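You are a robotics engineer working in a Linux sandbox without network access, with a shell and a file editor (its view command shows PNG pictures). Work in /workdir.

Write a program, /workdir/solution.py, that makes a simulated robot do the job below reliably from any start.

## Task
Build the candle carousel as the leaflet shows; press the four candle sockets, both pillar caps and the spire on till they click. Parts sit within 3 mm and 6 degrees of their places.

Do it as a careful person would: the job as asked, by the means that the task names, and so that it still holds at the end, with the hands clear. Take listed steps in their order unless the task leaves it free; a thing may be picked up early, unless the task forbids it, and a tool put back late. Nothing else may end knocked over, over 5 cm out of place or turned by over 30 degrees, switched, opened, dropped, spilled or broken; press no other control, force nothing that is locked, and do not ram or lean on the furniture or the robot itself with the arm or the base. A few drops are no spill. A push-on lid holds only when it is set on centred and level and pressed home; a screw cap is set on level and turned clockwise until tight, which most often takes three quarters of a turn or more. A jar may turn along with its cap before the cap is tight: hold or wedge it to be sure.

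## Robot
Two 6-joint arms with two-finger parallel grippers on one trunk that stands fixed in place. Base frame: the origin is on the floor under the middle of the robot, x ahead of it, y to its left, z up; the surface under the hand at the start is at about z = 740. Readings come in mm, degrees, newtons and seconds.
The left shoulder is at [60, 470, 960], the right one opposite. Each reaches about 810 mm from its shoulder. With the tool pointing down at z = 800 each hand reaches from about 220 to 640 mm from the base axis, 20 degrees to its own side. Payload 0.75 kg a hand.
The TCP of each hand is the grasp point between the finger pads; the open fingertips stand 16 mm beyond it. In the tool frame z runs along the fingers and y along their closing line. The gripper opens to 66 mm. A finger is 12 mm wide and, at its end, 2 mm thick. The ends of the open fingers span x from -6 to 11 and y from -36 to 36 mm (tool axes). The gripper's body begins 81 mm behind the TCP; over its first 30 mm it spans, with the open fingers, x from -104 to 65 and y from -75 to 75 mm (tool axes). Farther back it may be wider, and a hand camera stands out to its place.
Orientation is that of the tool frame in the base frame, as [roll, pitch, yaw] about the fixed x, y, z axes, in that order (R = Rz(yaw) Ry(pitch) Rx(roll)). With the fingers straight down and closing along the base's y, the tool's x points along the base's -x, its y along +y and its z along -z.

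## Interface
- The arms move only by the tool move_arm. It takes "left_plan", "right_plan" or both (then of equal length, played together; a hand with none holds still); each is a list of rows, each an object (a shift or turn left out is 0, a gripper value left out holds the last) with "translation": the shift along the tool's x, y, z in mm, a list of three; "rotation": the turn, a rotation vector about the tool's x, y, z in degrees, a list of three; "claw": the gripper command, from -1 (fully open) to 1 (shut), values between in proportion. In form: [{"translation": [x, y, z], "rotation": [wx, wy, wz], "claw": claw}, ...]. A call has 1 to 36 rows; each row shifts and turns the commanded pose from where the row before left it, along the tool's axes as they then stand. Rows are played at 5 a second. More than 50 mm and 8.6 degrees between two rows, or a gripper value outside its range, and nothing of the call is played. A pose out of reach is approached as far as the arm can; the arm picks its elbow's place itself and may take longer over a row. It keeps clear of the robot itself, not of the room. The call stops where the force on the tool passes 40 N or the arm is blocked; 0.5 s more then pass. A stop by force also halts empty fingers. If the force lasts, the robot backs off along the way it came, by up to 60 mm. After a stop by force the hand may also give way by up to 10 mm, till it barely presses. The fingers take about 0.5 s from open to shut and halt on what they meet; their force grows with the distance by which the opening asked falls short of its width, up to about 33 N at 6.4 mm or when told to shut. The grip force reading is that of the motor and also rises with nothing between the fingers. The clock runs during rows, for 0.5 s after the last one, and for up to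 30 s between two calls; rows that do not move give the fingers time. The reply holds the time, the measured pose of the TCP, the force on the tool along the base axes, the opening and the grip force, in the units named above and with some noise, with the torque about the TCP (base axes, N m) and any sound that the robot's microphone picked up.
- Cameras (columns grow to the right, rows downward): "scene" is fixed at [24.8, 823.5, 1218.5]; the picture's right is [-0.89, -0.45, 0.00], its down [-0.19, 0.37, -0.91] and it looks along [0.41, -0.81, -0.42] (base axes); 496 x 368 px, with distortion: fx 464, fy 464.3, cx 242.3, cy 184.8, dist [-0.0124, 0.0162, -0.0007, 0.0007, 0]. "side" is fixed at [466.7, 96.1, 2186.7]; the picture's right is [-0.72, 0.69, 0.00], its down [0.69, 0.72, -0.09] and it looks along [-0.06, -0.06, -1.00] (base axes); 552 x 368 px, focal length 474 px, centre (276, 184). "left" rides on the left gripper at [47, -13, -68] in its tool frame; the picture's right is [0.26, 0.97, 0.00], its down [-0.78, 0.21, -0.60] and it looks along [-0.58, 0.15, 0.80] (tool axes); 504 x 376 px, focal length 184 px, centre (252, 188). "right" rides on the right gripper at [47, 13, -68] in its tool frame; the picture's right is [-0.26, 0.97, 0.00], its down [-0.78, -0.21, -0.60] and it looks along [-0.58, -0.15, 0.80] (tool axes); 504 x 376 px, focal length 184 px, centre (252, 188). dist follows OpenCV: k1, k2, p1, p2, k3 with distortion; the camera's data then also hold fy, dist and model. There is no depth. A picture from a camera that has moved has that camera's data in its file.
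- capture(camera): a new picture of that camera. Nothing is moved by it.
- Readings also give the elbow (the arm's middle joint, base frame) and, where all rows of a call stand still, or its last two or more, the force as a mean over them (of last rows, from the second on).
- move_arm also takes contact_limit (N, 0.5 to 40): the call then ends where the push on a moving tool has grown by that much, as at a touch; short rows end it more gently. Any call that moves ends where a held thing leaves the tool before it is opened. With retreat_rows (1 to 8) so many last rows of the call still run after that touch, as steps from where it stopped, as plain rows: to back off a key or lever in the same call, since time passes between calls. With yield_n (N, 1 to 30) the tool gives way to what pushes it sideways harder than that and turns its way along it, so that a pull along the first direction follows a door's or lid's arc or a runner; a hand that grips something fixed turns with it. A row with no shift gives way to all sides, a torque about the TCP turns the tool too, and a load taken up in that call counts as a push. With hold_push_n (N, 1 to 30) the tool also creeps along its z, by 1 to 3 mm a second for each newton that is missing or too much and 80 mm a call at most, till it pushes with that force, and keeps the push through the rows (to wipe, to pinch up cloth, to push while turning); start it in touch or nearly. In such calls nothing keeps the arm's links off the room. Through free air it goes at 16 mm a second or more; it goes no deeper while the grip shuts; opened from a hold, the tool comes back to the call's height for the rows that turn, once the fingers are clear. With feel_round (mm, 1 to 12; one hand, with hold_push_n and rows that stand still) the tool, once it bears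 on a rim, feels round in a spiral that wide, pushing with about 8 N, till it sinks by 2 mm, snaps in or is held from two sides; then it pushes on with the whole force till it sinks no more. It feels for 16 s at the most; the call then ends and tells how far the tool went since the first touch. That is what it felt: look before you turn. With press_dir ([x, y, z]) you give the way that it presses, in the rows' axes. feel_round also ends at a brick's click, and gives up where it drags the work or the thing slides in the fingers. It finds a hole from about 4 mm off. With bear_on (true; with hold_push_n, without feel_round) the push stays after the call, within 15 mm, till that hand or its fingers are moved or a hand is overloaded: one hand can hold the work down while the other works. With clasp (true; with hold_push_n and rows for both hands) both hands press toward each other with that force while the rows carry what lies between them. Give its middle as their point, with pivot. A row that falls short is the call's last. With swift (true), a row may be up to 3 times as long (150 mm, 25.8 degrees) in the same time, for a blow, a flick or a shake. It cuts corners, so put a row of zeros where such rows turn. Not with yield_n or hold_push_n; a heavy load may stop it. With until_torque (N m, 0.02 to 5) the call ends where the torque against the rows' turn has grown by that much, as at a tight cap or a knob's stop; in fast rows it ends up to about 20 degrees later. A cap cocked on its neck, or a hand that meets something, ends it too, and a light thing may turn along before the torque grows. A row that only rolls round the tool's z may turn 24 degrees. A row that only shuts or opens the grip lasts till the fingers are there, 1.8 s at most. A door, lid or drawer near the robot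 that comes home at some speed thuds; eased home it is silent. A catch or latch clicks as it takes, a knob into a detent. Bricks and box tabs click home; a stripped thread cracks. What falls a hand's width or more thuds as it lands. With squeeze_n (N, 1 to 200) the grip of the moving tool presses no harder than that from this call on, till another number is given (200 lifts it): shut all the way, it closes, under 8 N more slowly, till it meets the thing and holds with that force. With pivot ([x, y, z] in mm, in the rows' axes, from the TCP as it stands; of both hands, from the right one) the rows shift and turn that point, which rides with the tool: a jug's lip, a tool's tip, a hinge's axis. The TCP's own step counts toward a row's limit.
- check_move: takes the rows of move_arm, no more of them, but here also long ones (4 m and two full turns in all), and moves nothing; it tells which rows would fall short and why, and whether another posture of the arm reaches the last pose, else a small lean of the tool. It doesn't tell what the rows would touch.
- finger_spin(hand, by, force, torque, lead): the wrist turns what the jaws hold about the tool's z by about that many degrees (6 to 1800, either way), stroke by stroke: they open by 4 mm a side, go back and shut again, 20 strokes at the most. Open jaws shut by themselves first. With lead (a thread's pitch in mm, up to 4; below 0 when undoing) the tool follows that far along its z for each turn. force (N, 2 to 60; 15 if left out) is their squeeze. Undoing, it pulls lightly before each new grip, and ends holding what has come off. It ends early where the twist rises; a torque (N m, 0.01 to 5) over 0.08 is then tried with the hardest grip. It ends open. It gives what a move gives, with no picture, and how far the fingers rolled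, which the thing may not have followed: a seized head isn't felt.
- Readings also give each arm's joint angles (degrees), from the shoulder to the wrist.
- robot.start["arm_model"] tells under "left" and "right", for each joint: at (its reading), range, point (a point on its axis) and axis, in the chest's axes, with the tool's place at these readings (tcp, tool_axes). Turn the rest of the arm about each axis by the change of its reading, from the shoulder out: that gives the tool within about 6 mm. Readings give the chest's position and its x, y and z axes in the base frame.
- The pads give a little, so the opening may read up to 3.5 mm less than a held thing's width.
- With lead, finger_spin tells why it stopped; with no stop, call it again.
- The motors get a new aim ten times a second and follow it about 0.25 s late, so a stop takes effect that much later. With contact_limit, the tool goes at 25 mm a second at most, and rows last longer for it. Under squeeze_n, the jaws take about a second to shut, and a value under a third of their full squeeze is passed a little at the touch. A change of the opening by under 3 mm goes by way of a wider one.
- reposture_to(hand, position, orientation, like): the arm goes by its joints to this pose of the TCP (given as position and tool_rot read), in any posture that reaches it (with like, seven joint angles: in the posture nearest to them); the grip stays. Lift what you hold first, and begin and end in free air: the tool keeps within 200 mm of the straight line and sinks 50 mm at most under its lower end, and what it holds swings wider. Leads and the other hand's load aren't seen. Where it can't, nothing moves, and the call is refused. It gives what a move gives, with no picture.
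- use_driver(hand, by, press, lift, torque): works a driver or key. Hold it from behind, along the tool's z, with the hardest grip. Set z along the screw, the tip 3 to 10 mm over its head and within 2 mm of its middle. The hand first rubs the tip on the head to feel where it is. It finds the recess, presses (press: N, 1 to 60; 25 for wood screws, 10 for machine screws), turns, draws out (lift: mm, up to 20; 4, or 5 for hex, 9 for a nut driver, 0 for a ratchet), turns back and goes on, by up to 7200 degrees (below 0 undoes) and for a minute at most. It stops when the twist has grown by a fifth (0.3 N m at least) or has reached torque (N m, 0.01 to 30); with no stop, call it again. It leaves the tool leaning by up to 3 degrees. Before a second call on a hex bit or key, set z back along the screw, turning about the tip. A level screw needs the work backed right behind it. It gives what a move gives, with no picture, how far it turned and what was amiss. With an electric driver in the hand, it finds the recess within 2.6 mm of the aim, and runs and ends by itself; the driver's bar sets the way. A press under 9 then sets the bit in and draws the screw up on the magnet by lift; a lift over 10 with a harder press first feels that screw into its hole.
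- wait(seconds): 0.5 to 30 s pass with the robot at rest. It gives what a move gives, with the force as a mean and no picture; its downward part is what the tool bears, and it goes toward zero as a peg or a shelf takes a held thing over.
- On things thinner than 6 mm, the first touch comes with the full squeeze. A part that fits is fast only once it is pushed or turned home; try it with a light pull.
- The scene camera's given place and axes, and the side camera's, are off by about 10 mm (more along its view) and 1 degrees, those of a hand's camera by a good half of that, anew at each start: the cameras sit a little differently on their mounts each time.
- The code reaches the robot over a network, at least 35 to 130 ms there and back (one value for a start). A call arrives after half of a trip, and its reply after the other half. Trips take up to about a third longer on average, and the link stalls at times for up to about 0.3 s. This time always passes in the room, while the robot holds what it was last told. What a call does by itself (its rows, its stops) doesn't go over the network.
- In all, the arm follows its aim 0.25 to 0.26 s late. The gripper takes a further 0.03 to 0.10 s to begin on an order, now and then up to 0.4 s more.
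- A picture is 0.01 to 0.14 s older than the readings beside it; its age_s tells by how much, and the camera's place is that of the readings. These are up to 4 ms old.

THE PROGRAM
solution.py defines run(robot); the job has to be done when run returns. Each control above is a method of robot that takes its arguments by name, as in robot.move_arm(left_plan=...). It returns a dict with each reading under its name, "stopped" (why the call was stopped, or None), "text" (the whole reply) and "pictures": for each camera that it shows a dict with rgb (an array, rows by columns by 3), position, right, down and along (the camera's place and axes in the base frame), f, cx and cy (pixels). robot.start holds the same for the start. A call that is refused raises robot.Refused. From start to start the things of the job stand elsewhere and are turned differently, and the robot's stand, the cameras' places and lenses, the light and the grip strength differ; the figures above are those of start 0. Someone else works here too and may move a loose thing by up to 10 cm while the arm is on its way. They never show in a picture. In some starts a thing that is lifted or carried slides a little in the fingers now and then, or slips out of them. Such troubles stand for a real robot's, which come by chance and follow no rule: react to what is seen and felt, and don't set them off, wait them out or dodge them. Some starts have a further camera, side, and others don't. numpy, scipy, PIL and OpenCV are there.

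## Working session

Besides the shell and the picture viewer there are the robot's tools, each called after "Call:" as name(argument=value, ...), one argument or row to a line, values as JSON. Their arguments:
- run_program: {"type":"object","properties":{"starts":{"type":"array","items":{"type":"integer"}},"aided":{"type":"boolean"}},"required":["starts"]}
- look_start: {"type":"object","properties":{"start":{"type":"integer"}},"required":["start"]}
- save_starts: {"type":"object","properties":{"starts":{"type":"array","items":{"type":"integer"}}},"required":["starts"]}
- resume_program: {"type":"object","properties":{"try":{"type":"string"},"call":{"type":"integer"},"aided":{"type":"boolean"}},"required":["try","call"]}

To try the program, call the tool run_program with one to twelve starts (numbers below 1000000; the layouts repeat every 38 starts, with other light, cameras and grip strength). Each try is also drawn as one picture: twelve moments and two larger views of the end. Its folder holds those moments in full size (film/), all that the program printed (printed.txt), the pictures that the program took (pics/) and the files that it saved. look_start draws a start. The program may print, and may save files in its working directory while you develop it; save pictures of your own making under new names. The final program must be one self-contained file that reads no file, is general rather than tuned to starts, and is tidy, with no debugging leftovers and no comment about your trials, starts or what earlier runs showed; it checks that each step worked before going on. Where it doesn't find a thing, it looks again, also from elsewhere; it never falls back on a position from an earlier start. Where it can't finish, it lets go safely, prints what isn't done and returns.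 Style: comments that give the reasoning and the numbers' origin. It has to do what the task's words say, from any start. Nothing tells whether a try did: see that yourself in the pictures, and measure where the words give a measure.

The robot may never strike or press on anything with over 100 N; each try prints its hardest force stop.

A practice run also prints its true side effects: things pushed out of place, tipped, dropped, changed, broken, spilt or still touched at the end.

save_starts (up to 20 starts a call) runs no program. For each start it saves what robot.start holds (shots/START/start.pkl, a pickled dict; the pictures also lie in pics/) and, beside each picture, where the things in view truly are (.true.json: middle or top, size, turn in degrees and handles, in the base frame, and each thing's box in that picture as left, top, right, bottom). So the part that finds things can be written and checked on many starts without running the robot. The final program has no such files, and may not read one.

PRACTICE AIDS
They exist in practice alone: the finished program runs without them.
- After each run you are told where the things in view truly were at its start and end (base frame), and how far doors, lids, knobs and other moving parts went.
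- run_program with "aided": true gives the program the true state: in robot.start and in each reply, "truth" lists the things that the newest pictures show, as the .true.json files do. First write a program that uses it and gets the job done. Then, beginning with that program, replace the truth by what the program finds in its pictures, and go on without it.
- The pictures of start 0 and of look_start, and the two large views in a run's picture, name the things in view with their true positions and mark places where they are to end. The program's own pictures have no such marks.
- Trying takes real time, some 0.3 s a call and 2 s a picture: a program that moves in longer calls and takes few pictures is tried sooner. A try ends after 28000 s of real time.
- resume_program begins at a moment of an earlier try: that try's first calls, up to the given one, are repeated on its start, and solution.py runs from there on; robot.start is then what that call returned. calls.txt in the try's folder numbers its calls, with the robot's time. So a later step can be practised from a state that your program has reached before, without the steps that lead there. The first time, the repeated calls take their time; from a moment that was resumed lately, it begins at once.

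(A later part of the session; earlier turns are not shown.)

```bash
cd /workdir && diff -r tmp/src_v2 src; cat tmp/extra.py
```

```text
diff -r tmp/src_v2/p3_shapes.py src/p3_shapes.py
143a144
> EDGEWISE_BAR = Shape("cross bar", ["dark"], plates=[board(170, 10, 21.5, 1)], symmetry=np.pi)
diff -r tmp/src_v2/p8_handling.py src/p8_handling.py
14,15c14,15
< # width: between the pads. pinches: where on the part, the best first; the fingertips end
< # about 9 mm lower. depth: from the first entry till home. clicks: has to be pressed home.
---
> # width: between the pads. pinches: where on the part, with a cost; the fingertips end about
> # 9 mm lower. depth: from the first entry till home. clicks: has to be pressed home.
18,27c18,28
<     SOCKET: Handling(18, [(0, 0, 22.5)], 8, True),
<     BUSH: Handling(20, [(0, 0, 22)], 10, False),
<     TURNTABLE: Handling(8, [(0, 0, 125), (0, 0, 143)], 11, False),
<     TREE: Handling(20.7, [(0, 0, 33)], 6, False),
<     PILLAR: Handling(15.8, [(0, 0, 90), (0, 0, 120)], 13, False),
<     CANDLE: Handling(12.8, [(0, 0, 52)], 15, False),
<     BAR: Handling(21.5, [(-22, 0, 11.5), (22, 0, 11.5)], 18, False),
<     CAP: Handling(19.7, [(0, 0, 13.5)], 8, True),
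<     FAN: Handling(23.8, [(0, 0, 29)], 40, False),
<     SPIRE: Handling(13.8, [(0, 0, 14.5)], 8, True),
---
>     SOCKET: Handling(18, {(0, 0, 22.5): 0}, 8, True),
>     BUSH: Handling(20, {(0, 0, 22): 0}, 10, False),
>     TURNTABLE: Handling(8, {(0, 0, 125): 0, (0, 0, 143): 0.4}, 11, False),
>     TREE: Handling(20.7, {(0, 0, 33): 0}, 6, False),
>     PILLAR: Handling(15.8, {(0, 0, 90): 0, (0, 0, 120): 0.4}, 13, False),
>     CANDLE: Handling(12.8, {(0, 0, 52): 0}, 15, False),
>     BAR: Handling(21.5, {(-22, 0, 11.5): 0, (22, 0, 11.5): 0.4, (-55, 0, 11.5): 20, (55, 0, 11.5): 20}, 18, False),
>     EDGEWISE_BAR: Handling(10, {(x, 0, 23): abs(x) / 20 for x in range(-75, 76, 25)}, 0, False),
>     CAP: Handling(19.7, {(0, 0, 13.5): 0}, 8, True),
>     FAN: Handling(23.8, {(0, 0, 29): 0}, 40, False),
>     SPIRE: Handling(13.8, {(0, 0, 14.5): 0}, 8, True),
35c36
<     spindle. A spot on the table has no host, and a part may lie there, tipped by an angle.
---
>     spindle. A spot on the table has no host, and a part may be put there tipped or rolled over.
38c39
<     def __init__(self, hosts, mouth, depth, yaw=None, tip=0.0):
---
>     def __init__(self, hosts, mouth, depth, yaw=None, tip=0.0, roll=0.0):
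40c41
<         self.given_yaw, self.tip, self.entry = yaw, tip, self
---
>         self.given_yaw, self.tip, self.roll, self.entry = yaw, tip, roll, self
62c63
<         return standing(self.home, yaws) @ turn(1, self.tip)
---
>         return standing(self.home, yaws) @ turn(1, self.tip) @ turn(0, self.roll)
75c76
<     return [(0.4 * rank + (abs(tilt) / (26 * DEG) - 1) ** 2, shift(pinch) @ hand_attitude(0, tilt) @ shift(-PINCH))
---
>     return [(cost + (abs(tilt) / (26 * DEG) - 1) ** 2, shift(pinch) @ hand_attitude(0, tilt) @ shift(-PINCH))
77c78
<             for rank, pinch in enumerate(HANDLING[part.shape].pinches)]
---
>             for pinch, cost in HANDLING[part.shape].pinches.items()]
82c83
<     return part.pose @ turn(2, np.arange(0, 360, 180 if part.shape is BAR else 10) * DEG)
---
>     return part.pose @ turn(2, np.arange(0, 360, 180 if part.shape in (BAR, EDGEWISE_BAR) else 10) * DEG)
diff -r tmp/src_v2/p9_job.py src/p9_job.py
237a238,257
>     def lay_flat(self, bar):
>         """Takes the cross bar from where it stands on its edge, and lets it tip over at a free spot.
> 
>         It tips from 25 degrees on; let go at 38, it does so even after leaning on the rising finger.
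>         """
>         edgewise = Thing(EDGEWISE_BAR, on_table(bar.pose @ shift(BAR.middle)))
>         self.things[self.things.index(bar)] = edgewise
>         seats = [Seat([], spot.mouth + 3 * UP, 0, spot.yaw, roll=roll * DEG)
>                  for arm in self.arms for spot in self.easy_spots(BAR, arm, 2) for roll in (-38, 38)]
>         move = self.cheapest_move([edgewise], seats)
>         TRACE("FLAT", move.cost, move.arm and (move.arm.side, carry(move.hand, PINCH), lean(move.hand) / DEG, move.seat.mouth, move.seat.yaw / DEG))
>         with contextlib.suppress(Trouble):  # however this ends, the bar has to be looked for
>             if move.arm:
>                 self.carry_out(move)
>             else:
>                 self.uncover(edgewise)
>         self.things = [thing for thing in self.things if thing is not edgewise]
>         bar.pose = edgewise.pose
>         raise Lost(bar)
> 
240a261,262
>         if shape is BAR and has_fallen(parts[0]):
>             self.lay_flat(parts[0])
338,339c360,361
<         """False where the views ought to show a thing, and do not."""
<         near = best_views(thing, views, self.things)
---
>         """False where the views ought to show a thing, and do not. From over 520 mm its edges blur too much."""
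>         near = best_views(thing, [view for view in views if norm(origin(view.pose) - thing.middle) < 520], self.things)

_D = pickle.loads(zlib.decompress(base64.b64decode(b'eJzt2HlQFGcaBvAmHCrKilHUoEZWZXW9lojigditqItcEgxBjTgXyLgi4MwgjBcNRhCdgGirm40HYaPigRJd8aZb1GziiVwehQYVY4LHYKLosrosZ9xdd3CKKqveP57vVwVF9zvTT70f807P8Fbri+2ZhjUgRBhg6BoZMz9aP1SmitKEDZ0fE6Gbq9BoFHrB0EGmCVNFRWp1mhiVTlgnGKwbKgVDm8jQxpJ1gg+zQvC0UArJQqAwwMfCp8MKQW1lsA7V6aPD6h/yzpxRQsrKxrOWBouxgr+/v3dt3Wr44cPoBGWKp7zi8Olw3zvpbN9Rt4b0zXcTxyb3rlR2ihdD/B30A4/sEzvOPNXjVm4Ga1hYlh7Z72vx4rY4z1M/9pCMtj/+5q6qB/fgt5MmSb7W3IyLvbqut9ez7r/YDKphlojW4bKDJ9UxolB3GbWl2qY+rbrtf2a1r7t60l2bkfrEz9kh3eRPRmYuZfNvftUlp3u8aNlvQ8+Qwr+JW4W8ZxfcvmC3T2vfrXTednZv54VP9h51lNYkFds5a3pw/MtlZ6qXPxI1I7JDE94LZd812IUfWaIX88+GX5lapWTrrx5W32krpUIbJrwexMrHKqkhCp9y+mxFRaWRDc1IK5s9c794JefwDvFOqPiN29PJnRbpue8STozdNGM/W6k57H2tri734JV9BT8vEAXvtrryh8/Yc0VlfvnqcFabMjgqoP8Cdum/OnW4W2tkQx5vz8vsk8wxLa6qhqhJgqG9ShEZGhHmpFGo5rWY908bOwb1ObtHXJ69ydL2FyPb/Ey32wesKj4QyzUdF5vrms93SGvnPt1O+1qe2oZlZN2etzt2732z89o05m0x6nuGfmOf1j21rOhx5tDvZL+29oMk7TDZmSXcHyzbqDz/ImPved2ovlf7qrXjY+MdLg2cytWWaNt++jSUHTx4X0Dmw1etHeB+bfXVC2ZHtWtqrTZKNS9M16rEOzM6dStsIXHYT+6f1biYTryr3fOSqzHmJlYPbk3GJy6yd/x2xZjMONntUNeXXXxMZlTozsR6nDM74/DWZJzn8/IHsYWMEVna1AE9TGe8P6HipIf27fZxnHPeng5DFprMePCEsxR/yk8yldEQqi2d9/e328dcdlZ6fAsZU33men10wnTGjq5rnSKi3m4fFy4qLHvfa6npPi4JOZmdPcVkximDkittzr7dPhqF6JPpLWTcYPvllMQdpjMW/GPb8DYa84d89NyICIXmzUP+RJq11N0qU9TF9e2cVWNkvx3bJyQ4kxcTtlRG356RyI2emBx9psYo3tjxwGq+baYYMfLEnsCuceJU/6yOE4PnSmP+6bE2dJxeXFc2IaqPK88eWnUqbUNd3rysp4kl5r8p2TTmbdXI7Lsx3+NutenWtotdPOtqiqPJl7oyYWvNH33N3v7I1mQsSZt7o/iFzmTGn6+FTE+NtzO5/UGpvuxLL7Pb2U4Xo4nUKZRveNvcHb6zo+HuQzbM7sLX5y6Xss1p+zt3PyTT6znbER++eHi5VJTGX/SMras71JTW8/nMP0vHq1nlii7tg296s1vPJ9QMX6ZjE5rSXvdw9M3cZXZayzmKyBZzbjj8brWxo5GtHHH86Nr8i7/eaQTx5b3LZIlc03G2ua75fOfsrt6r7seayFHFHrcLPJnT3+ycVjpNmHn3IZb/s/0dXF8s6eSzmOtl/d/b39zQ7XGjV89P7SsxpY3bP6Rp+5sbavw+YFzpsJVmBlV/1pqMl4usL375e73JjNerCzeu7sxxpjL2DFcv3+T6djPmuu4bGPw01mRGWWbW5P1Bw0z28Umw8azmA3MzGmybpqhKEd3iti+55Xyv/s72krXnlhePPcZtqdW7F1W5ijuc4z3jHizlrm55llnbx2PcV6u0DXfA10rXJdQcaMP+5Mu5OlprpEnDFtfXs/emT6s/LvaM+PyH+rrNB+IGWtib//+pjNGqWzVCb2+sPnSi7gVvajxVGFIeTZn9jDU1nmY5iCszleaPJ5UmSqt1Ur5h4BdWHszj/R+xDsvul2wpSmPH9zo9+f6nxezEO1m+R20WcxXJKuWNlcVsum4hox6RLrr7dQvL8nskrk6Nv1lRHCw9TMz75ozjcrH0+enU6y+NbGe332UowteLu7s+yLm+wOyB/9eWMlYtzi6t36pPfGXXXeKS8kq2MCkrckeL9yocyz8u1HE3lxkvpx1Jyite7jWmvi6o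i5Qe2NtXnFRy2XvQIrm0tNBxZV09q/7iSf1xtqD2qX19Xe3Qfg67HczuqLU2eq6m5dnU/Ah5bsr52Tv9x5Rb7fXtPM37WOPHMp5b4xFc6GI7bUxzXRa3efTA4uRjjX/HSdyI3ZtL8hXu/My2+497xrs3f5xr+NXb3KRhr0fc5udjUZfRzvDOnGGvvk9Qd/o/3yZM2LvLgpFKAajhAcjhAMhhAMiRSgCo4QHI4QDIYQDIkYoBqOEByOEAyGEAyOGLAKhhAMjhCwGoYQDI4S8DUMMAkMMXAFDDANBzCYCciwDkXAAg5zwAOWcByPkWgJzTAORgYdFbEwHI8QIgxxuAHF8AcvwAyPEHIGcqADkBANTwAOQwHwJQwwOQwwQCUMMDkMNMA6CGByCH+QiAGg6AHB6AHAmAHCYIgBoOgBwegBwJgBzmYwBqOAByeAByJABymGAAajgAcngAciQAcpjpANQ4AZDDAZAjByCHByAnA4AcCYCccgBymBkA1DgBkMMBkCMHIIcHICcDgBwJgJxyAHKYmQDUOAGQwwGQIwcghwcgJwOAHAmAnHIAcphPAKhxAiCHAyBHDkAOD0BOBgA5EgA55QDkMLMAqLEHIMcJgBwXAHI4AHICAMiRA5ATDUAOD0DOGgByMgDIyQEgRwIgpwCAnHIAcqoAyGFCAKixByDHCYAcFwByOAByAgDIkQOQEw1ADg9AzhoAcjIAyMkBIEcCIKcAgJxyAHKqAMhhZgNQYw9AjhMAOS4A5HAA5AQAkCMHICcagBwegJw1AORkAJCTA0COBEBOAQA55QDkVAGQw8gAqLEHIMcJgBwXAHI4AHICAMiRA5ATDUAOD0DOGgByMgDIyQEgRwIgpwCAnHIAcqoAyGHkANS0BSDHHoCc7gDkOAGQMwCAHBcAckYBkMMBkOMFQM56Z6ZxCTpBqbYw2GhVigiFRlgnqO092/Y69X2yKuiKKCQJgXUFQ/8NIAUslw==')))
def _made(self, robot):
    _init(self, robot); TRACE("START", robot.start["stopped"], robot.start.get("heard"), robot.start["right_position"], robot.start["right_grip_width"], robot.start["right_force"])
    SH = {s.name: s for s in list(globals().values()) if isinstance(s, Shape) and s is not EDGEWISE_BAR}
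    for a, e in zip(self.arms, _D[0]): a.errors = e; a.aim = a.reading; a.anchor()
    self.things = [Thing(SH[n], p) for n, p in _D[1]]
    self.base, self.depth, self.floor, self.prepared = self.things[0], _D[2].astype(float), TABLE, True
    while self.open_step()[0] is not BAR:
        shape, seats = self.open_step()
        part = min([t for t in self.things if t.shape is shape], key=lambda t: norm(origin(t.pose) - seats[0].home))
        part.seat = seats[0]; part.support = seats[0].hosts[0]; part.built = True
    bar = [t for t in self.things if t.shape is BAR][0]; self.things.remove(bar); bar.pose = self.arms[1].pose
    self.recover(Lost(bar))
Builder.__init__ = _made
```

```bash
cd /workdir && cp final_v2.py solution.py && cat src/p9_job.py
```

```text
# ---------------------------------------------------------------------------
# The job.
# ---------------------------------------------------------------------------
HAND_OVER_COST = 4.0  # what a further take and put counts against an awkward direct move
PATIENCE = 7          # so many setbacks in a row, with no part built in between, end the job

Move = collections.namedtuple("Move", "cost arm part hand seat")


def ghost_carousel(pose):
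    """The carousel's tall parts as they will stand on a base at this pose."""
    return ([Thing(BASE, pose), Thing(TURNTABLE, pose @ lift(17.0)), Thing(BAR, pose @ lift(135.0))]
            + [Thing(PILLAR, pose @ shift(hole - 13 * UP)) for hole in PILLAR_HOLES]
            + [Thing(CANDLE, pose @ shift(hole + 3 * UP)) for hole in SOCKET_HOLES])


class Builder(Handler):
    def __init__(self, robot):
        super().__init__(robot)
        self.missing = []  # parts that are being looked for
        self.prepared = False

    def costs_to_take(self, arm, part, things=None):
        """Per grasp of a part, what it costs this arm to take it so from among the things."""
        costs, hands = zip(*grasps(part))
        return costs + costs_of(self.ways_to_take(arm, part, hands, things))

    def least_cost_to_take(self, part, things=None):
        return min(self.costs_to_take(arm, part, things).min() for arm in self.arms)

    def cheapest_move(self, parts, seats, ghosts=()):
        """The easiest way to bring one of some like parts to one of the seats."""
        moves, hands = [Move(np.inf, None, None, None, None)], np.array([hand for _, hand in grasps(parts[0])])
        obstacles = [*self.things, *ghosts]
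        for arm in self.arms:
            takes = np.array([self.costs_to_take(arm, part) for part in parts])
            usable = takes.min(0) < np.inf
            for seat in seats if usable.any() else ():
                puts = self.ways(arm, parts[0].shape, seat.poses(), hands[usable], seat.rises(), obstacles)
                totals = takes[:, usable] + costs_of(puts)
                index, grasp = np.unravel_index(totals.argmin(), totals.shape)
                moves.append(Move(totals.min(), arm, parts[index], hands[usable][grasp], seat))
        return min(moves, key=lambda move: move.cost)

    def table_spots(self, shape, costs, ghosts=(), count=8):
        """Seats on free table top, where a map of costs over GRID is lowest."""
        room = cv2.distanceTransform((~taken_by([*self.things, *ghosts]) & (self.depth > 0)).astype(np.uint8),
                                     cv2.DIST_L2, 5) * CELL
        half, seats = int(shape.radius / CELL) + 2, []
        for yaw in np.arange(0, 180, 45) * DEG if shape is BAR else [None]:
            gaps = cv2.erode(room, footprint(carry(turn(2, yaw or 0), shape.skin), -half * CELL, (2 * half + 1,) * 2))
            totals = np.where(gaps > 22, costs + (45 / gaps.clip(1, 70)) ** 2, np.inf)
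            for _ in range(count if yaw is None else count // 2):
                spot = GRID.reshape(-1, 3)[totals.argmin()]
                if totals.min() < np.inf:
                    seats.append(Seat([], spot, 0, yaw))
                totals[norm(GRID - spot) < 50] = np.inf
        return seats

    def reaches(self):
        """Per arm, a map over GRID of the distance from its shoulder."""
        return np.array([norm((GRID - shoulder(arm.side))[..., :2]) for arm in self.arms])

    def set_aside(self, part, ghosts):
        """Moves a loose part to an easy spot among the others, clear of the carousel's ghosts."""
        costs = ((self.reaches().min(0) - 430) / 110) ** 2 + norm(GRID - origin(part.pose)) / 300
        costs += part.shape.height / 60 * (200 / norm(GRID - ghosts[0].middle)) ** 2
        costs[abs(GRID[..., 1]) > 480] = np.inf  # other people's things lie out there
        spots = self.table_spots(part.shape, costs, ghosts)
        move = self.cheapest_move([part], spots, ghosts)
        if move.arm is None:
            raise Trouble(f"the {part.shape.name} cannot be moved out of the way")
        TRACE("ASIDE", part.shape.name, move.arm.side, "cost", move.cost, origin(part.pose), move.seat.mouth)
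        self.carry_out(move)

    def uncover(self, part):
        """Sets aside one of the other parts that keep both hands from this one."""
        left = list(self.things)
        for other in sorted(left, key=lambda other: norm(other.middle - part.middle))[1:]:
            if other.shape in HANDLING and other.shape is not TURNTABLE and not other.built:
                left.remove(other)
                if self.least_cost_to_take(part, left) < np.inf:
                    nearer = min(map(shoulder, SIDES), key=lambda place: norm(place - part.middle))
                    lane = [Thing(BASE, on_table(shift(spot))) for spot in np.linspace(nearer, part.middle, 8)]
                    return self.set_aside(other, ghost_carousel(self.base.pose) + lane)
        raise Trouble(f"a {part.shape.name} is out of reach")

    def choose_station(self):
        """Where to build: near both shoulders, on the table, past the racks and past few parts."""
        start = origin(self.base.pose)
        spots = GRID[::2, ::2][(self.depth[::2, ::2] > 115) & (abs(GRID[::2, ::2, 1]) < 150)]
        spots = np.r_[[start], spots[spots[:, 0] < start[0]]]
        farther = np.maximum(*(norm((spots - shoulder(side))[:, :2]) for side in SIDES))
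        lengths = norm(spots - start)
        costs = ((farther - 570).clip(0) / 30) ** 2 + lengths / 200 + (lengths > 0)
        swept = {}
        for thing in self.things:
            if thing is not self.base and not thing.support:
                rim = (thing.skin - start)[:, :2]
                along = (unit(spots - start)[:, :2] @ rim.T).clip(0, lengths[:, None])
                gaps = norm(rim - along[..., None] * unit(spots - start)[:, None, :2]).min(1) - BASE.radius
                swept[thing] = gaps < min(20, gaps[0] - 4)
                costs += np.where(swept[thing], np.inf if thing.shape in STOCK else 1.5, 0)
        best = costs.argmin()
        return spots[best], [thing for thing in swept if swept[thing][best]]

    def prepare(self):
        """Draws the base to where both hands reach all of it, after moving parts out of the way.

        In the way is also a part that the growing carousel would keep the hands from.
        """
        station, parts = self.choose_station()
        TRACE("STATION", origin(self.base.pose), station, yaw_of(self.base.pose) / DEG)
        ghosts = ghost_carousel(standing(station, yaw_of(self.base.pose)))
        for part in self.things:
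            if part.shape in LOOSE_PARTS and part.shape is not BUSH and part not in parts:
                if self.least_cost_to_take(part, self.things + ghosts) > self.least_cost_to_take(part) + HAND_OVER_COST:
                    parts.append(part)
        ghosts += [Thing(BASE, shift(spot)) for spot in np.linspace(origin(self.base.pose), station, 5)]
        for part in sorted(parts, key=lambda part: -part.shape.height):
            self.set_aside(part, ghosts)
        for tolerance in (15, 25, 40):
            if norm(station - origin(self.base.pose)) > tolerance:
                self.draw_base(station)

    def draw_base(self, station):
        """Slides the base over the table with the shut fingers in its middle hole."""
        def plan(arm):
            hands = np.concatenate([hand_attitude(np.arange(0, 360, 10) * DEG, tilt) for tilt in TILTS])
            start = Space(arm.side, 0, [thing for thing in self.things if thing is not self.base])
            later = Space(arm.side, 0, [thing for thing in self.things if carrier_of(thing) is not self.base])
            way = station - origin(self.base.pose)
            return start.best(shift(carry(self.base.pose, 20 * UP)) @ hands @ shift(-tips), 3 * hands[:, 2, 2], (0, 25),
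                              judge=lambda pose: sum(later.best(shift([k * way]) @ pose)[0] for k in (0.3, 0.6, 1)))

        tips = np.array([5.0, 0.0, 14.0])
        arm = min(self.arms, key=lambda arm: plan(arm)[0])
        pose = plan(arm)[1]
        if pose is None:
            return  # it is then built where it stands
        self.rest(self.other(arm))
        self.inspect(arm, self.base, pose)
        arm.set_opening(0)
        self.travel(arm, shift(carry(self.base.pose, 27 * UP) - carry(pose, tips)) @ pose, 12)
        if not self.measure(self.base, [self.picture(arm)], 6):
            raise Lost(self.base)
        hole = carry(self.base.pose, BASE.height * UP)
        arm.settle(tips, hole + 5 * UP, 2)
        if self.lower(arm, tips, hole, 6) < 3:
            raise Lost(self.base)
        # The base drags by a few N, which would bend the arm and make the slanting fingers climb out.
        # So the joints are wound up for a pull along the way and downward that grows with the hand's lag.
        start, way = arm.pose, (station - origin(self.base.pose)) * [1, 1, 0]
        ends = shift(np.linspace(0 * way, way + 5 * unit(way), int(norm(way) / 20) + 4)) @ start
        pull = 1.5 * unit(way) - 2 * UP
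        with contextlib.suppress(Trouble):  # the base has moved all the same, and is measured below
            for before, after in zip(ends, ends[1:]):
                arm.follow(arm.line_to(after, 5, before) + arm.winding(tips, pull))
                pull = np.clip(pull + carry(after - arm.pose, tips) * [0.08, 0.08, 0.2], [-7, -7, -4], [7, 7, -1])
                TRACE("  leg", carry(arm.pose - after, tips), pull, arm.force)
        self.relocate(self.base, shift((origin(arm.pose - start) - 2 * unit(way)) * [1, 1, 0]) @ self.base.pose)
        arm.relax()
        self.rise(arm, 30)
        self.inspect(arm, self.base, arm.pose)
        TRACE("DRAWN", origin(self.base.pose), yaw_of(self.base.pose) / DEG)

    def occupants(self, seat):
        return [part for part in self.things if seat == part.seat]

    def shared_spots(self, shape):
        """Free spots on the table, as far as may be within the reach of both arms."""
        return self.table_spots(shape, ((self.reaches().max(0) - 500).clip(0) / 100) ** 2)

    def easy_spots(self, shape, arm, count):
        """Free spots on the table at which an arm can hold its hand in most ways."""
        costs = ((self.reaches()[self.arms.index(arm)] - 430) / 60) ** 2
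        return self.table_spots(shape, np.where(abs(GRID[..., 1]) < 480, costs, np.inf), count=count)

    def waysides(self, part):
        """Seats in which a part can stay while it changes hands or grasps."""
        shape, seats = part.shape, []
        if shape is CANDLE:
            seats = [Seat([socket], SOCKET.height * UP, HANDLING[shape].depth) for socket in self.built(SOCKET)]
        elif shape in (SOCKET, PILLAR):
            seats = [Seat([self.base], hole, HANDLING[shape].depth) for hole in PILLAR_HOLES]
        elif shape in LOOSE_PARTS:
            seats = self.shared_spots(shape)
        for arm in self.arms if has_fallen(part) else ():
            lying = min((ways[0] for ways in fallen_attitudes(shape)), key=lambda way: abs(way[2, 2]))
            for spot in self.easy_spots(shape, arm, 2):
                seats += [spot] * (shape is not TURNTABLE)
                # It may also be laid down anew, turned so that the hand can come at it from its top.
                for yaw in bearing(shoulder(arm.side) - spot.mouth) + np.array([-70, 0, 70]) * DEG:
                    seats.append(Seat([], spot.mouth + origin(turn(2, yaw) @ lying), 0, yaw, lean(lying)))
        return [seat for seat in seats if not self.occupants(seat)]

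    def first_leg(self, parts, seat, direct):
        """The first of two moves that bring a part to a seat, if they are easier than the direct one."""
        shape, limit, chosen = parts[0].shape, direct.cost, direct
        for wayside in self.waysides(parts[0]):
            if norm(wayside.mouth - seat.mouth) > 10:
                onward = self.cheapest_move([Thing(shape, wayside.poses()[0])], [seat]).cost
                if has_fallen(parts[0]):  # standing it up or turning it is a gain even if more moves must follow
                    onward = min(onward, 60 if wayside.tip else 15)
                if HAND_OVER_COST + onward < limit:
                    move = self.cheapest_move(parts, [wayside])
                    if HAND_OVER_COST + onward + move.cost < limit:
                        limit, chosen = HAND_OVER_COST + onward + move.cost, move
        return chosen

    def turn_table(self, turntable, angle):
        """Turns the turntable by its spindle, as far toward an angle as one stroke goes; false if none does."""
        steps, strokes = max(round(abs(angle) / (10 * DEG)), 1), []
        for arm in self.arms:
            space = Space(arm.side, HANDLING[TURNTABLE].width + FINGER_ROOM,
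                          [thing for thing in self.things if thing is not turntable])
            for _, hand in grasps(turntable):
                poses = (like_poses(turntable) @ hand)[::1 if angle > 0 else -1]
                costs = np.array([space.best(pose[None], rise=(0, 30))[0] for pose in poses] * 2)
                strokes += [(costs[i:i + n + 1].max() + 0.4 * (steps - n), arm, poses[i], n)
                            for i in range(len(poses)) for n in range(1, min(steps, 12) + 1)]
        cost, arm, pose, steps = min(strokes, key=lambda stroke: stroke[0])
        TRACE("TURN", angle / DEG, cost, arm.side, steps)
        if cost == np.inf:
            return False
        self.rest(self.other(arm))
        hand = inverse(turntable.pose) @ pose
        view = self.inspect(arm, turntable, pose)
        self.grab(arm, turntable, turntable.pose @ hand, view)
        shares = (1 - np.cos(np.linspace(0, np.pi, 3 * steps + 3)[1:])) / 2
        turns = turntable.pose @ turn(2, np.sign(angle) * steps * 10 * DEG * shares) @ inverse(turntable.pose)
        arm.follow(backward(arm.side, turns @ arm.pose))
        self.relocate(turntable, turns[-1] @ turntable.pose)
        self.let_go(arm, turntable)
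        return True

    def lay_flat(self, bar):
        """Takes the cross bar from where it stands on its edge, and lets it tip over at a free spot.

        It tips from 25 degrees on; let go at 38, it does so even after leaning on the rising finger.
        """
        edgewise = Thing(EDGEWISE_BAR, on_table(bar.pose @ shift(BAR.middle)))
        self.things[self.things.index(bar)] = edgewise
        seats = [Seat([], spot.mouth + 3 * UP, 0, spot.yaw, roll=roll * DEG)
                 for arm in self.arms for spot in self.easy_spots(BAR, arm, 2) for roll in (-38, 38)]
        move = self.cheapest_move([edgewise], seats)
        TRACE("FLAT", move.cost, move.arm and (move.arm.side, carry(move.hand, PINCH), lean(move.hand) / DEG, move.seat.mouth, move.seat.yaw / DEG))
        with contextlib.suppress(Trouble):  # however this ends, the bar has to be looked for
            if move.arm:
                self.carry_out(move)
            else:
                self.uncover(edgewise)
        self.things = [thing for thing in self.things if thing is not edgewise]
        bar.pose = edgewise.pose
        raise Lost(bar)

    def advance(self, shape, seats):
        """Makes one move toward filling one of the seats."""
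        parts = [thing for thing in self.things if thing.shape is shape and not thing.built]
        if shape is BAR and has_fallen(parts[0]):
            self.lay_flat(parts[0])
        # The seat farthest from the parts' own arm comes first, while the near ones are still free.
        side = min(SIDES, key=lambda side: sum(norm(part.middle - shoulder(side)) for part in parts))
        seats = sorted(seats, key=lambda seat: -norm(seat.mouth - shoulder(side)))
        choice = ([seat for seat in seats if self.occupants(seat)][:1] or seats) if shape is TREE else seats[:1]
        parts = self.occupants(choice[0]) or [part for part in parts if has_fallen(part)][:1] or parts
        move = self.cheapest_move(parts, choice)
        if move.arm is None and min(map(self.least_cost_to_take, parts)) == np.inf:
            self.uncover(parts[0])
            return
        if shape is TREE and move.cost > 5:
            turntable = seats[0].hosts[0]
            angle = wrap(bearing(shoulder(side) - turntable.middle) - bearing(choice[-1].mouth - turntable.middle))
            if abs(angle) > 25 * DEG and self.turn_table(turntable, angle):
                return
        if move.cost > HAND_OVER_COST + 2:
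            move = self.first_leg(parts, choice[-1], move)
        if move.arm is None:
            raise Trouble(f"no hand can bring a {shape.name} to its place")
        final = any(move.seat is seat for seat in choice)
        clicks = final and HANDLING[shape].clicks
        TRACE("MOVE", shape.name, move.arm.side, "cost", move.cost, "tilt", round(180 - lean(move.hand) / DEG), origin(move.part.pose), move.seat.mouth, "final" if final else "relay")
        if self.carry_out(move, clicks) and final:
            self.sign_off(move.arm, move.part)

    def sign_off(self, arm, part):
        """Counts a part as built once it has clicked or, if it is not meant to, is seen in its place."""
        clicks = HANDLING[part.shape].clicks
        for _ in range(3):
            if clicks and not arm.clicked:
                self.press_again(arm, part)
        right = clicks and arm.clicked or self.sits_right(arm, part)
        if right and clicks and not arm.clicked:  # it is taken out and put in anew, but only once
            right, part.silent = part.silent, True
            if right:
                print(f"A {part.shape.name} looks seated, but it gave no click.")
        TRACE("PLACED", part.shape.name, origin(part.pose) - part.seat.home, lean(part.pose) / DEG, right, TRUTH(part))
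        if not right:
            raise Lost(part)
        part.built = True

    def carry_out(self, move, clicks=False):
        """Takes a part and puts it in its seat. False if it had to be stood on the table instead."""
        arm = move.arm
        for attempt in range(PATIENCE):
            seat = move.seat
            # A part that has swung far round in the fingers is better taken anew.
            if attempt > 2 or attempt and self.way_to_put(arm, seat)[0] > move.cost + 2 * HAND_OVER_COST:
                seat = self.parking_spot(arm) or seat
            try:
                if not attempt:
                    self.take(arm, move.part, move.hand)
                self.put(arm, seat, clicks)
                return seat is move.seat
            except Trouble as trouble:
                if not arm.held:
                    raise
                self.check_grip(arm)
                self.recover(trouble)
        raise GiveUp(f"the {move.part.shape.name} cannot be put down")

    def parking_spot(self, arm):
        """A spot on the table where the held part can stand, or None; the turntable would topple."""
        shape = arm.held.shape
        spots = [] if shape is TURNTABLE else self.easy_spots(shape, arm, 4) + self.shared_spots(shape)
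        costs = [self.way_to_put(arm, spot)[0] for spot in spots]
        return spots[np.argmin(costs)] if min(costs, default=np.inf) < np.inf else None

    def built(self, shape):
        return [thing for thing in self.things if thing.shape is shape and thing.built]

    def leaflet(self):
        """The leaflet's steps 2 to 11, as a shape and the hosts and mouths of its places."""
        base = [self.base]
        yield SOCKET, [(base, hole) for hole in SOCKET_HOLES]
        yield BUSH, [(base, BASE.height * UP)]
        yield TURNTABLE, [(self.built(BUSH), BUSH.height * UP)]
        yield TREE, [(self.built(TURNTABLE), hole) for hole in TREE_HOLES]
        yield PILLAR, [(base, hole) for hole in PILLAR_HOLES]
        yield CANDLE, [([socket], SOCKET.height * UP) for socket in self.built(SOCKET)]
        yield BAR, [(self.built(PILLAR), PILLAR.height * UP)]
        yield CAP, [([pillar], PILLAR.height * UP) for pillar in self.built(PILLAR)]
        yield FAN, [(self.built(TURNTABLE), TURNTABLE.height * UP)]
        # The spire goes on the spindle too, but the fan's hub shows the spindle's place better.
        yield SPIRE, [(self.built(FAN), HANDLING[FAN].depth * UP)]

    def open_step(self):
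        """The shape and the unfilled seats of the first step that is not done, or None."""
        for shape, places in self.leaflet():
            seats = [Seat(hosts, mouth, HANDLING[shape].depth) for hosts, mouth in places]
            if shape is BAR:
                seats[0].entry = Seat(self.built(TURNTABLE), TURNTABLE.height * UP, 30, seats[0].yaw)
            seats = [seat for seat in seats if not any(part.built for part in self.occupants(seat))]
            if seats:
                return shape, seats
        return None

    def still_there(self, thing, views):
        """False where the views ought to show a thing, and do not. From over 520 mm its edges blur too much."""
        near = best_views(thing, [view for view in views if norm(origin(view.pose) - thing.middle) < 520], self.things)
        if sum(len(view.outline(thing, self.things, 3.5)[1]) for view in near) < 25:
            return True
        return self.measure(thing, near, 5)

    def find_in_hole(self, part, views):
        """The part, if it stands in the hole that it was in or was on its way to; else None."""
        for pose, support, seat in [(part.pose, part.support, part.seat)] if part.support else part.haunts:
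            probe = Thing(part.shape, standing(origin(pose), yaw_of(pose)), support)
            near = best_views(probe, views, self.things)
            search(probe, near, self.things, [2, 2, 4, 8 * DEG, 8 * DEG, 0])  # it may have stuck askew
            if near and norm(origin(pose - part.pose)[:2]) < 60 and self.measure(probe, near, 6):
                part.pose, part.support, part.seat = probe.pose, support, seat
                return part
        return None

    def find_anew(self, shape, views, region):
        """The likeliest loose part of a shape, standing or fallen, on the table or on a carrier, or None."""
        carriers = taken_by([thing for thing in self.things if thing.shape in (BASE, *STOCK)])
        found, rated = [], {}
        for level, allowed in ((0.0, self.depth > 0), (BASE.height, carriers)):
            for attitudes in [standing_attitudes(shape), *fallen_attitudes(shape)]:
                found += find(shape, lift(level) @ attitudes, views, self.things, allowed & region, 3)
        for merit, thing in sorted(found, key=lambda pair: -pair[0])[:6]:
            confirmed = self.measure(thing, best_views(thing, views, self.things), 4)
            TRACE("FOUND", shape.name, origin(thing.pose), lean(thing.pose) / DEG, merit, confirmed)
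            if confirmed:  # parts are more often moved than knocked over
                rated[thing] = merit + confirmed - 0.15 * has_fallen(thing)
        return max(rated, key=rated.get, default=None)

    def look_closely(self, part):
        """Settles which way up a stubby loose part is; from afar it looks much the same in all."""
        if part.shape.size < 20 and not part.support:
            views = self.look_around(part.middle, radius=12)
            self.things.remove(part)
            self.things.append(self.find_anew(part.shape, views, norm(GRID - part.middle) < 45) or part)
            TRACE("CLOSELY", part.shape.name, origin(self.things[-1].pose), lean(self.things[-1].pose) / DEG)

    def reconcile(self, views):
        """Brings the places of the things in line with some new views."""
        for carrier in [thing for thing in self.things if thing.shape in (BASE, *STOCK)]:
            if not self.still_there(carrier, views):
                found = find(carrier.shape, standing_attitudes(carrier.shape), views,
                             [thing for thing in self.things if carrier_of(thing) is not carrier],
                             norm(GRID - origin(carrier.pose)) < (350 if carrier is self.base else 180), 2)
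                for _, seen in found[:1]:
                    yaw = yaw_of(carrier.pose) + wrap(yaw_of(seen.pose) - yaw_of(carrier.pose), np.pi)
                    if carrier is self.base and norm(origin(seen.pose - carrier.pose)) > 20:
                        self.prepared = bool(self.built(BUSH))  # with its hole free, it can be drawn back
                    self.relocate(carrier, standing(origin(seen.pose), yaw))
                    self.measure_carrier(carrier, best_views(carrier, views, self.things))
        for part in list(self.things):
            loose = part.shape in HANDLING and not part.built and all(arm.held is not part for arm in self.arms)
            if loose and not self.still_there(part, views):
                self.things.remove(part)
                self.missing.append(part)
        for part in list(self.missing):
            found = self.find_in_hole(part, views) or self.find_anew(part.shape, views, IN_REACH)
            if found:
                self.missing.remove(part)
                self.things.append(found)

    def withdraw(self):
        """Lifts both hands off whatever they are at, and sends the empty ones to their rest."""
        for arm in self.arms:
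            if arm.pinching and not arm.held:
                arm.set_opening(arm.opening + FINGER_ROOM, 4)
            if self.space(arm, alone=True).clearance(arm.q[None])[0] < 12:
                arm.anchor()
                self.rise(arm, 25)
        for arm in sorted(self.arms, key=lambda arm: -arm.opening):  # one that only watched goes first
            if not arm.held:
                self.rest(arm)

    def recover(self, trouble):
        """Takes the hands back after a step went wrong, and looks for what is lost."""
        TRACE("TROUBLE", trouble)
        print(f"Setback: {trouble}.")
        if isinstance(trouble, Lost) and trouble.thing not in self.things + self.missing:
            self.missing.append(trouble.thing)
        for _ in range(3):
            with contextlib.suppress(Trouble):
                self.withdraw()
                break
        if isinstance(trouble, Lost):
            views, trusted = [], [thing for thing in self.things if thing is not trouble.thing]
            # First where it was, then farther and farther around: a round part may roll.
            for offset in np.r_[np.zeros((2, 3)), ring(200, 0, 4)]:
                views += self.look_around((self.missing + [trouble.thing])[0].middle + offset)
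                self.reconcile(views)
                if not self.missing:
                    for thing in [thing for thing in self.things if thing not in trusted]:
                        self.look_closely(thing)
                    return
            raise GiveUp("not to be found: " + ", ".join(part.shape.name for part in self.missing))

    def build(self):
        """Works through the leaflet till it is done or one step has failed too often."""
        setbacks = collections.Counter()
        while not self.things or self.open_step():
            done = sum(thing.built for thing in self.things)
            try:
                if not self.things:
                    self.get_bearings()
                if not self.prepared:
                    self.prepare()
                    self.prepared = True
                setbacks[done] += 0.5  # moves that build nothing must not go on for ever either
                if setbacks[done] > PATIENCE:
                    raise GiveUp("a step keeps going wrong")
                self.advance(*self.open_step())
            except Trouble as trouble:
                setbacks[done] += 1 if self.things else 3
                if setbacks[done] > PATIENCE:
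                    raise GiveUp(str(trouble)) from trouble
                self.recover(trouble)

    def clear_hands(self):
        """Sets down whatever a hand still holds and takes both hands away."""
        for arm in self.arms:
            with contextlib.suppress(Trouble):
                if arm.held:
                    self.put(arm, self.parking_spot(arm) or self.easy_spots(arm.held.shape, arm, 1)[0])
            with contextlib.suppress(Trouble):
                if arm.held:  # with no free spot in reach, it is set on whatever is below
                    self.lower(arm, origin(arm.grip), origin(on_table(arm.pose @ arm.grip)), 0)
                    self.let_go(arm, arm.held)
        with contextlib.suppress(Trouble):
            self.withdraw()


def run(robot):
    builder = Builder(robot)
    try:
        builder.build()
        print("The carousel is built.")
    except (GiveUp, robot.Refused) as reason:
        counts = collections.Counter(LOOSE_PARTS) + collections.Counter(s for stock in STOCK.values() for s, _ in stock)
        left = counts - collections.Counter(thing.shape for thing in builder.things if thing.built)
        print(f"Not finished ({reason}). Still to be fitted:",
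              ", ".join(f"{left[shape]} x {shape.name}" for shape in HANDLING if left[shape]))
    builder.clear_hands()
```

```bash
cd /workdir && cat src/p4b_finding.py && cat src/p7_bench.py
```

```text
# ---------------------------------------------------------------------------
# Finding. Colours from many views are laid over each other on a grid of the table.
# Where they match a shape's footprint, the shape's edges are looked for.
# ---------------------------------------------------------------------------
CELL = 4.0
GRID = np.stack(np.meshgrid(np.arange(180, 840, CELL), np.arange(-660, 661, CELL), [TABLE], indexing="ij"), -1)[:, :, 0]
LEAST_SCORE = 0.24  # a thing that is there scores 0.3 to 0.8, clutter and bare table less
IN_REACH = np.minimum(*(norm((GRID - shoulder(side))[..., :2]) for side in SIDES)) < 800


def from_above(views, colours, height):
    """A map over GRID of how far the views agree on some colours at a height over the table."""
    total, count = np.zeros(GRID.shape[:2]), np.full(GRID.shape[:2], 0.2)
    for view in views:
        pixels = view.project(GRID[view.coverage] + height * UP)
        total[view.coverage] += sample(view.colour_of(colours), pixels)
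        count += view.coverage
    return total / count


def footprint(points, corner, size):
    """The cells that the points' hull covers, in a grid of that size whose first cell is at corner."""
    mask = np.zeros(size, np.uint8)
    hull = cv2.convexHull(((points - corner)[:, 1::-1] * 4 / CELL).round().astype(np.int32))
    return cv2.fillConvexPoly(mask, hull, 1, shift=2)


def taken_by(things):
    return sum((footprint(thing.skin, GRID[0, 0], GRID.shape[:2]) for thing in things), 0 * GRID[..., 0]) > 0


def standing_attitudes(shape):
    return turn(2, np.arange(0, 180 if shape in (BAR, *STOCK) else 1, 10) * DEG)


def fallen_attitudes(shape):
    """For each way in which a shape can lie on its side, its attitudes with the middle over the origin."""
    if shape is BAR:
        return [standing_attitudes(BAR) @ lift(10.75) @ turn(0, np.pi / 2) @ shift(-BAR.middle)]
    side = np.c_[norm(shape.skin[:, :2]), shape.skin[:, 2]].round(1)
    weight = np.r_[0, np.average(side[:, 1], weights=side[:, 0])]
    corners = cv2.approxPolyDP(cv2.convexHull(np.r_[side, side * [-1, 1]].astype(np.float32)), 0.3, True)[:, 0]
    ways = []
    for a, b in zip(corners, np.roll(corners, -1, 0)):
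        out, up = unit(b - a)[::-1] * [1, -1]
        if out > 0.1 and -2 < (weight - a) @ unit(b - a) < norm(b - a) + 2:
            pose = lift(a @ [out, up]) @ turn(1, np.arctan2(out, -up))
            ways.append(turn(2, np.arange(0, 360, 10) * DEG) @ shift(carry(pose, shape.middle) * [-1, 0, 0]) @ pose)
    return ways


def candidates(shape, attitudes, views, allowed, count):
    """The poses at which the shape's footprint best matches its colours, with the match (0 to 1)."""
    level = np.percentile(carry(attitudes[0], shape.skin)[:, 2], 60)
    colour = from_above(views, shape.colours, level).astype(np.float32)
    half = int(shape.size / CELL) + 6
    matches = []
    for attitude in attitudes:
        inner = footprint(carry(attitude, shape.skin), -half * CELL, (2 * half + 1,) * 2)
        outer = cv2.dilate(inner, np.ones((9, 9))) - cv2.dilate(inner, np.ones((3, 3)))
        matches.append(cv2.filter2D(colour, -1, inner / inner.sum() - outer / outer.sum()))
    match, best, found = np.max(matches, 0) * allowed, np.argmax(matches, 0), []
    while len(found) < count and match.max() > 0.08:
        cell = np.unravel_index(match.argmax(), match.shape)
        found.append((shift(GRID[cell]) @ attitudes[best[cell]], match[cell]))
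        match[norm(GRID - GRID[cell]) < max(0.6 * shape.size, 20)] = 0
    return found


def best_views(thing, views, others, count=4):
    """The views that show the most of a thing's outline."""
    shown = [len(view.outline(thing, others, 4)[1]) for view in views]
    return [views[i] for i in np.argsort(shown)[::-1][:count] if shown[i]]


def find(shape, attitudes, views, others, allowed, count=5):
    """Things of a shape that the views may show where no other thing is, as (merit, thing), best first."""
    found, level = [], carry(attitudes[0], shape.skin)[:, 2].min()
    taken = taken_by([other for other in others if other.skin[:, 2].max() > TABLE + level + 6])
    for pose, match in candidates(shape, attitudes, views, allowed & ~taken, count):
        thing = Thing(shape, pose)
        near = best_views(thing, views, others)
        spread, twist = 6 + shape.size / 12, (shape.symmetry or 0) / 2 * (len(attitudes) == 1)
        if has_fallen(thing):  # a short part's footprint does not tell which way it points
            middle = shift(thing.middle)
            probes = [Thing(shape, middle @ yaw @ inverse(middle) @ pose) for yaw in turn(2, np.arange(18) * 20 * DEG)]
            thing = max(probes, key=lambda probe: search(probe, near, others, [spread, spread, 0, 0, 0, 10 * DEG],
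                                                         pivot=shape.middle, count=250))
        search(thing, near, others, [spread, spread, 0, 0, 0, 7 * DEG * (len(attitudes) > 1)], twist, shape.middle)
        if twist:
            search_twist(thing, near, others)
        score = search(thing, near, others, [2, 2, 1.5, 0, 0, 0], count=60)
        # The search may end on a neighbour's edges: a rack's shaded wall looks like the cross bar.
        body = np.r_[thing.skin, (thing.skin + thing.middle) / 2]
        buried = max([(distance_to(other.solids, body) < -2.5).mean() for other in others], default=0)
        TRACE("    candidate", shape.name, origin(thing.pose), match, score, len(near), buried)
        if score > LEAST_SCORE and buried < 0.04:
            found.append((score + match, thing))
    found.sort(key=lambda pair: -pair[0])
    return [(merit, thing) for i, (merit, thing) in enumerate(found)
            if all(norm(thing.middle - better.middle) > shape.size for _, better in found[:i])]


def table_depth(views):
    """A map over GRID of how far each cell lies behind the table's front edge."""
    rise = np.gradient(cv2.GaussianBlur(from_above(views, ["table"], 0), (0, 0), 1), axis=0)
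    columns = np.flatnonzero(abs(GRID[0, :, 1]) < 450)
    lines = itertools.product(range(len(GRID) // 2), np.linspace(-0.15, 0.15, 31))
    row, slope = max(lines, key=lambda line: rise[
        (line[0] + line[1] * GRID[0, columns, 1] / CELL).round().astype(int).clip(0), columns].sum())
    return GRID[..., 0] - GRID[row, 0, 0] - slope * GRID[..., 1]


# ---------------------------------------------------------------------------
# The bench: both arms, the things known so far, and looking at them.
# ---------------------------------------------------------------------------
# Survey poses as (reach, bearing toward the middle, hand's yaw off that bearing, tilt).
# Together they show each spot within the arms' reach at least twice. The first is the rest.
SURVEY = [(320, 0, 25, -8), (450, 3, 10, -8), (525, 12, 25, 5), (545, 38, -5, 8), (480, 57, -30, -5),
          (380, 32, 30, -10)]
SURVEY_HEIGHT = ABOVE_EVERYTHING + 60


def survey_pose(side, reach, inward, yaw, tilt):
    sign = -SIDES[side] * DEG
    place = shoulder(side) + reach * heading(sign * inward)
    return shift([*place[:2], SURVEY_HEIGHT]) @ hand_attitude(sign * (inward + yaw), tilt * DEG)


class Bench:
    def __init__(self, robot):
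        self.robot = robot
        self.arms = []
        self.arms += [Arm(robot, side, self.arms) for side in SIDES]
        self.things = []
        self.floor = ABOVE_EVERYTHING  # hands stay above this; it drops once the things are known
        self.random = np.random.default_rng(0)
        self.base = self.calibration = self.depth = None

    def other(self, arm):
        return self.arms[1 - self.arms.index(arm)]

    def space(self, arm, opening=None, alone=False):
        """The room for an arm with what it holds; alone leaves the other arm out."""
        for holder in self.arms:
            if holder.held:
                holder.held.pose = holder.pose @ holder.grip
        return Space(arm.side, opening or arm.opening, [thing for thing in self.things if thing is not arm.held],
                     None if alone else self.other(arm), arm.held and (arm.held.shape, arm.grip), self.floor)

    def travel(self, arm, pose, descent=0, first=True):
        """Goes to a tool pose, the last so many mm straight down so that the slack is taken up.

        If this arm comes first, the other one is sent to its rest when it is in the way.
        """
        above = lift(float(descent)) @ pose
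        goal = backward(arm.side, above)
        path, gaps = self.space(arm, alone=first).route(arm.q, goal)
        if first and (self.space(arm).clearance(path[::-3]) < np.minimum(gaps[::-3] - 3, 15)).any():
            self.rest(self.other(arm))
            path, gaps = self.space(arm).route(arm.q, goal)
        arm.anchor()
        arm.follow([*paced(path, gaps), *arm.line_to(pose, 4, above)])
        TRACE("  travel", arm.side, origin(pose), "gap", gaps.min(), "miss", step_between(arm.pose, pose) * [1, 1, 1, 57, 57, 57])

    def rest(self, arm):
        pose = survey_pose(arm.side, *SURVEY[0])
        if norm(origin(arm.pose - pose)) > 20:
            self.travel(arm, pose, first=False)

    def picture(self, arm):
        reply = self.robot.capture(camera=arm.side)
        SNAP(self, arm, reply)
        return View(arm, reply["pictures"][arm.side], self.arms)

    def viewpoint(self, arm, points, distance, wish, spare=0.0):
        """A free tool pose from which the camera has the points in sight.

        wish(eyes, postures) adds to the candidates' costs. What lies within spare mm before
        a point does not count as hiding it.
        """
        target, mount, other = points.mean(0), origin(camera_mount(arm.side, arm.errors)), self.other(arm)
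        yaw, tilt, roll, ahead, aside = self.random.uniform(
            [-80, -15, -25, 0, -25], [80, 70, 25, 36, 25], (4000, 5)).T * DEG
        ranges = self.random.uniform(0.9, 2.2, 4000)
        attitudes = hand_attitude(bearing(target - shoulder(arm.side)) + yaw, tilt) @ turn(0, roll)
        eyes = target - distance * ranges[:, None] * (attitudes @ turn(1, -ahead) @ turn(0, aside))[:, :3, 2]
        poses = shift(eyes) @ attitudes @ shift(-mount)
        if not other.held and norm((origin(other.pose) - target)[:2]) < 220:
            self.rest(other)

        def blindness(pose):
            eye = carry(pose, mount)
            hands = np.r_[hand_shape(arm.side, FULL_OPENING)[0][:2] @ inverse(pose),
                          hand_shape(other.side, round(other.opening))[0] @ inverse(other.pose)]
            spared = points + spare * unit(eye - points)
            blockers = in_the_way(self.things, eye, target, norm(points - target).max())
            return 8 * (hidden(eye, spared, hands, 3) | hidden(eye, spared, blockers)).mean()

        costs = 3 * (ranges - 1) ** 2 + wish(eyes, backward(arm.side, poses))
        space = self.space(arm, FULL_OPENING)
        _, pose = space.best(poses, costs, least=15, comfortable=25, judge=blindness)
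        TRACE("  viewpoint", arm.side, pose is not None and norm(carry(pose, mount) - target), pose is not None and blindness(pose))
        if pose is None:
            raise Trouble(f"the {arm.side} hand has no place to look from")
        return pose

    def look_from(self, arm, pose):
        self.travel(arm, pose, first=not self.other(arm).held)
        if arm.opening < FULL_OPENING - 3:
            arm.set_opening(FULL_OPENING)
        return self.picture(arm)

    def survey(self):
        views = []
        for arm in self.arms:
            self.rest(arm)
        for arm in self.arms:
            self.rest(self.other(arm))
            views += [self.look_from(arm, survey_pose(arm.side, *entry)) for entry in SURVEY]
        return views

    def look_around(self, place, count=2, radius=100):
        """Pictures of the table around a place, from above, by each free hand that gets there."""
        def sameness(eyes, _):
            earlier = [origin(view.pose) for view in views] + [place]
            return -cdist(eyes, earlier).min(1).clip(0, 100 + radius) / 50 - 6 * unit(eyes - place)[:, 2]

        place, views = np.r_[place[:2], TABLE], []
        points = place + np.r_[ring(radius, 15, 8), ring(0.35 * radius, 15, 4)]
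        for arm in self.arms:
            if not arm.held and norm((place - shoulder(arm.side))[:2]) < 700 + radius:
                with contextlib.suppress(Trouble):
                    for _ in range(count):
                        pose = self.viewpoint(arm, points, 130 + 1.7 * radius, sameness, 30)
                        views.append(self.look_from(arm, pose))
        return views

    def calibrate(self, arm, count, distance):
        """Looks at the base from postures unlike the earlier ones till count sightings are sound."""
        def sameness(_, postures):
            earlier = [view.reading for view in views + self.calibration.views(arm)] + [arm.reading]
            return -6 * cdist(postures[:, 1:], np.array(earlier)[:, 1:]).min(1).clip(0, 1.3)

        views = []
        while len(self.calibration.views(arm)) < count:
            if len(views) > 2 * count:
                raise Trouble(f"the {arm.side} camera gets no clear pictures of the base")
            self.rest(self.other(arm))
            rim = carry(self.base.pose, ring(85, 20, 12))
            views.append(self.look_from(arm, self.viewpoint(arm, rim, distance, sameness)))
            self.calibration.add(views[-1], self.things)
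        return views

    def stocked(self, pose, rack_shape, views):
        """A rack at a pose with all that belongs in it, and how well the views bear out the latter."""
        rack = Thing(rack_shape, pose)
        stock = [Thing(shape, pose @ slot, rack) for shape, slot in STOCK[rack_shape]]
        expected = np.array([origin(part.pose) for part in stock])
        scores = [search(part, best_views(part, views, stock + [rack], 3), stock + [rack],
                         [10, 10, 0, 0, 0, 0], (part.shape.symmetry or 0) / 2, count=300) for part in stock]
        # A board's upper and lower edges are easily confused, so the stock tells its place best.
        rack.pose = shift(np.median([origin(part.pose) for part in stock] - expected, axis=0)) @ pose
        return np.mean(scores), [rack] + stock

    def inventory(self, views):
        """All things of the kit as the views show them, and the shapes that are still missing."""
        self.depth = table_depth(views)
        allowed, things, missing = IN_REACH & (self.depth > 0), [self.base], []
        boards = find(CANDLE_RACK, standing_attitudes(CANDLE_RACK), views, things, allowed, 4)
        for shape in STOCK:
            score, found = max((self.stocked(board.pose @ turn(2, yaw), shape, best_views(board, views, [], 6))
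                                for _, board in boards[:3] for yaw in (0, np.pi)),
                               key=lambda pair: pair[0], default=(0, []))
            TRACE("  rack", shape.name, score)
            if score > LEAST_SCORE:
                things += found
            else:
                missing.append(shape)
        for shape, count in LOOSE_PARTS.items():
            found = find(shape, standing_attitudes(shape), views, things, allowed, count + 3)[:count]
            things += [thing for _, thing in found]
            missing += [shape] * (count - len(found))
        return things, missing

    def find_base(self, views):
        """Begins the calibration on the base; false if it is not seen. A tray may share its colour, not its holes."""
        for pose, _ in candidates(BASE, standing_attitudes(BASE), views, IN_REACH, 4):
            self.base = Thing(BASE, pose)
            self.calibration = Calibration(self.arms, self.base)
            if sum(self.calibration.add(view) for view in views):
                return True
        return False

    def get_bearings(self):
        """Calibrates both arms and finds the kit, with further looks for whatever is missing."""
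        self.things, self.floor = [], ABOVE_EVERYTHING
        views = self.survey()
        if not self.find_base(views):
            views += self.look_around(np.array([550.0, 0.0]))
            if not self.find_base(views):
                raise Trouble("the base is not to be seen")
        for arm in self.arms[::-1]:
            views += self.calibrate(arm, 6, 300)
        for view in views:
            view.recalibrate()
        things, missing = self.inventory(views)
        if missing:
            for place in box_corners((400, 580), (-350, 0, 350), [TABLE]):
                views += self.look_around(place, 1)
            things, missing = self.inventory(views)
        if missing:
            raise Trouble("not to be seen: " + ", ".join(shape.name for shape in missing))
        self.things, self.floor = things, TABLE
        for arm in self.arms:
            with contextlib.suppress(Trouble):  # close sightings only refine the calibration
                self.calibrate(arm, 9, 180)
        for view in views:
            view.recalibrate()
        for thing in self.things[1:]:
            search(thing, best_views(thing, views, self.things), self.things, [4, 4, 1.5, 0, 0, 0], count=100)
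```

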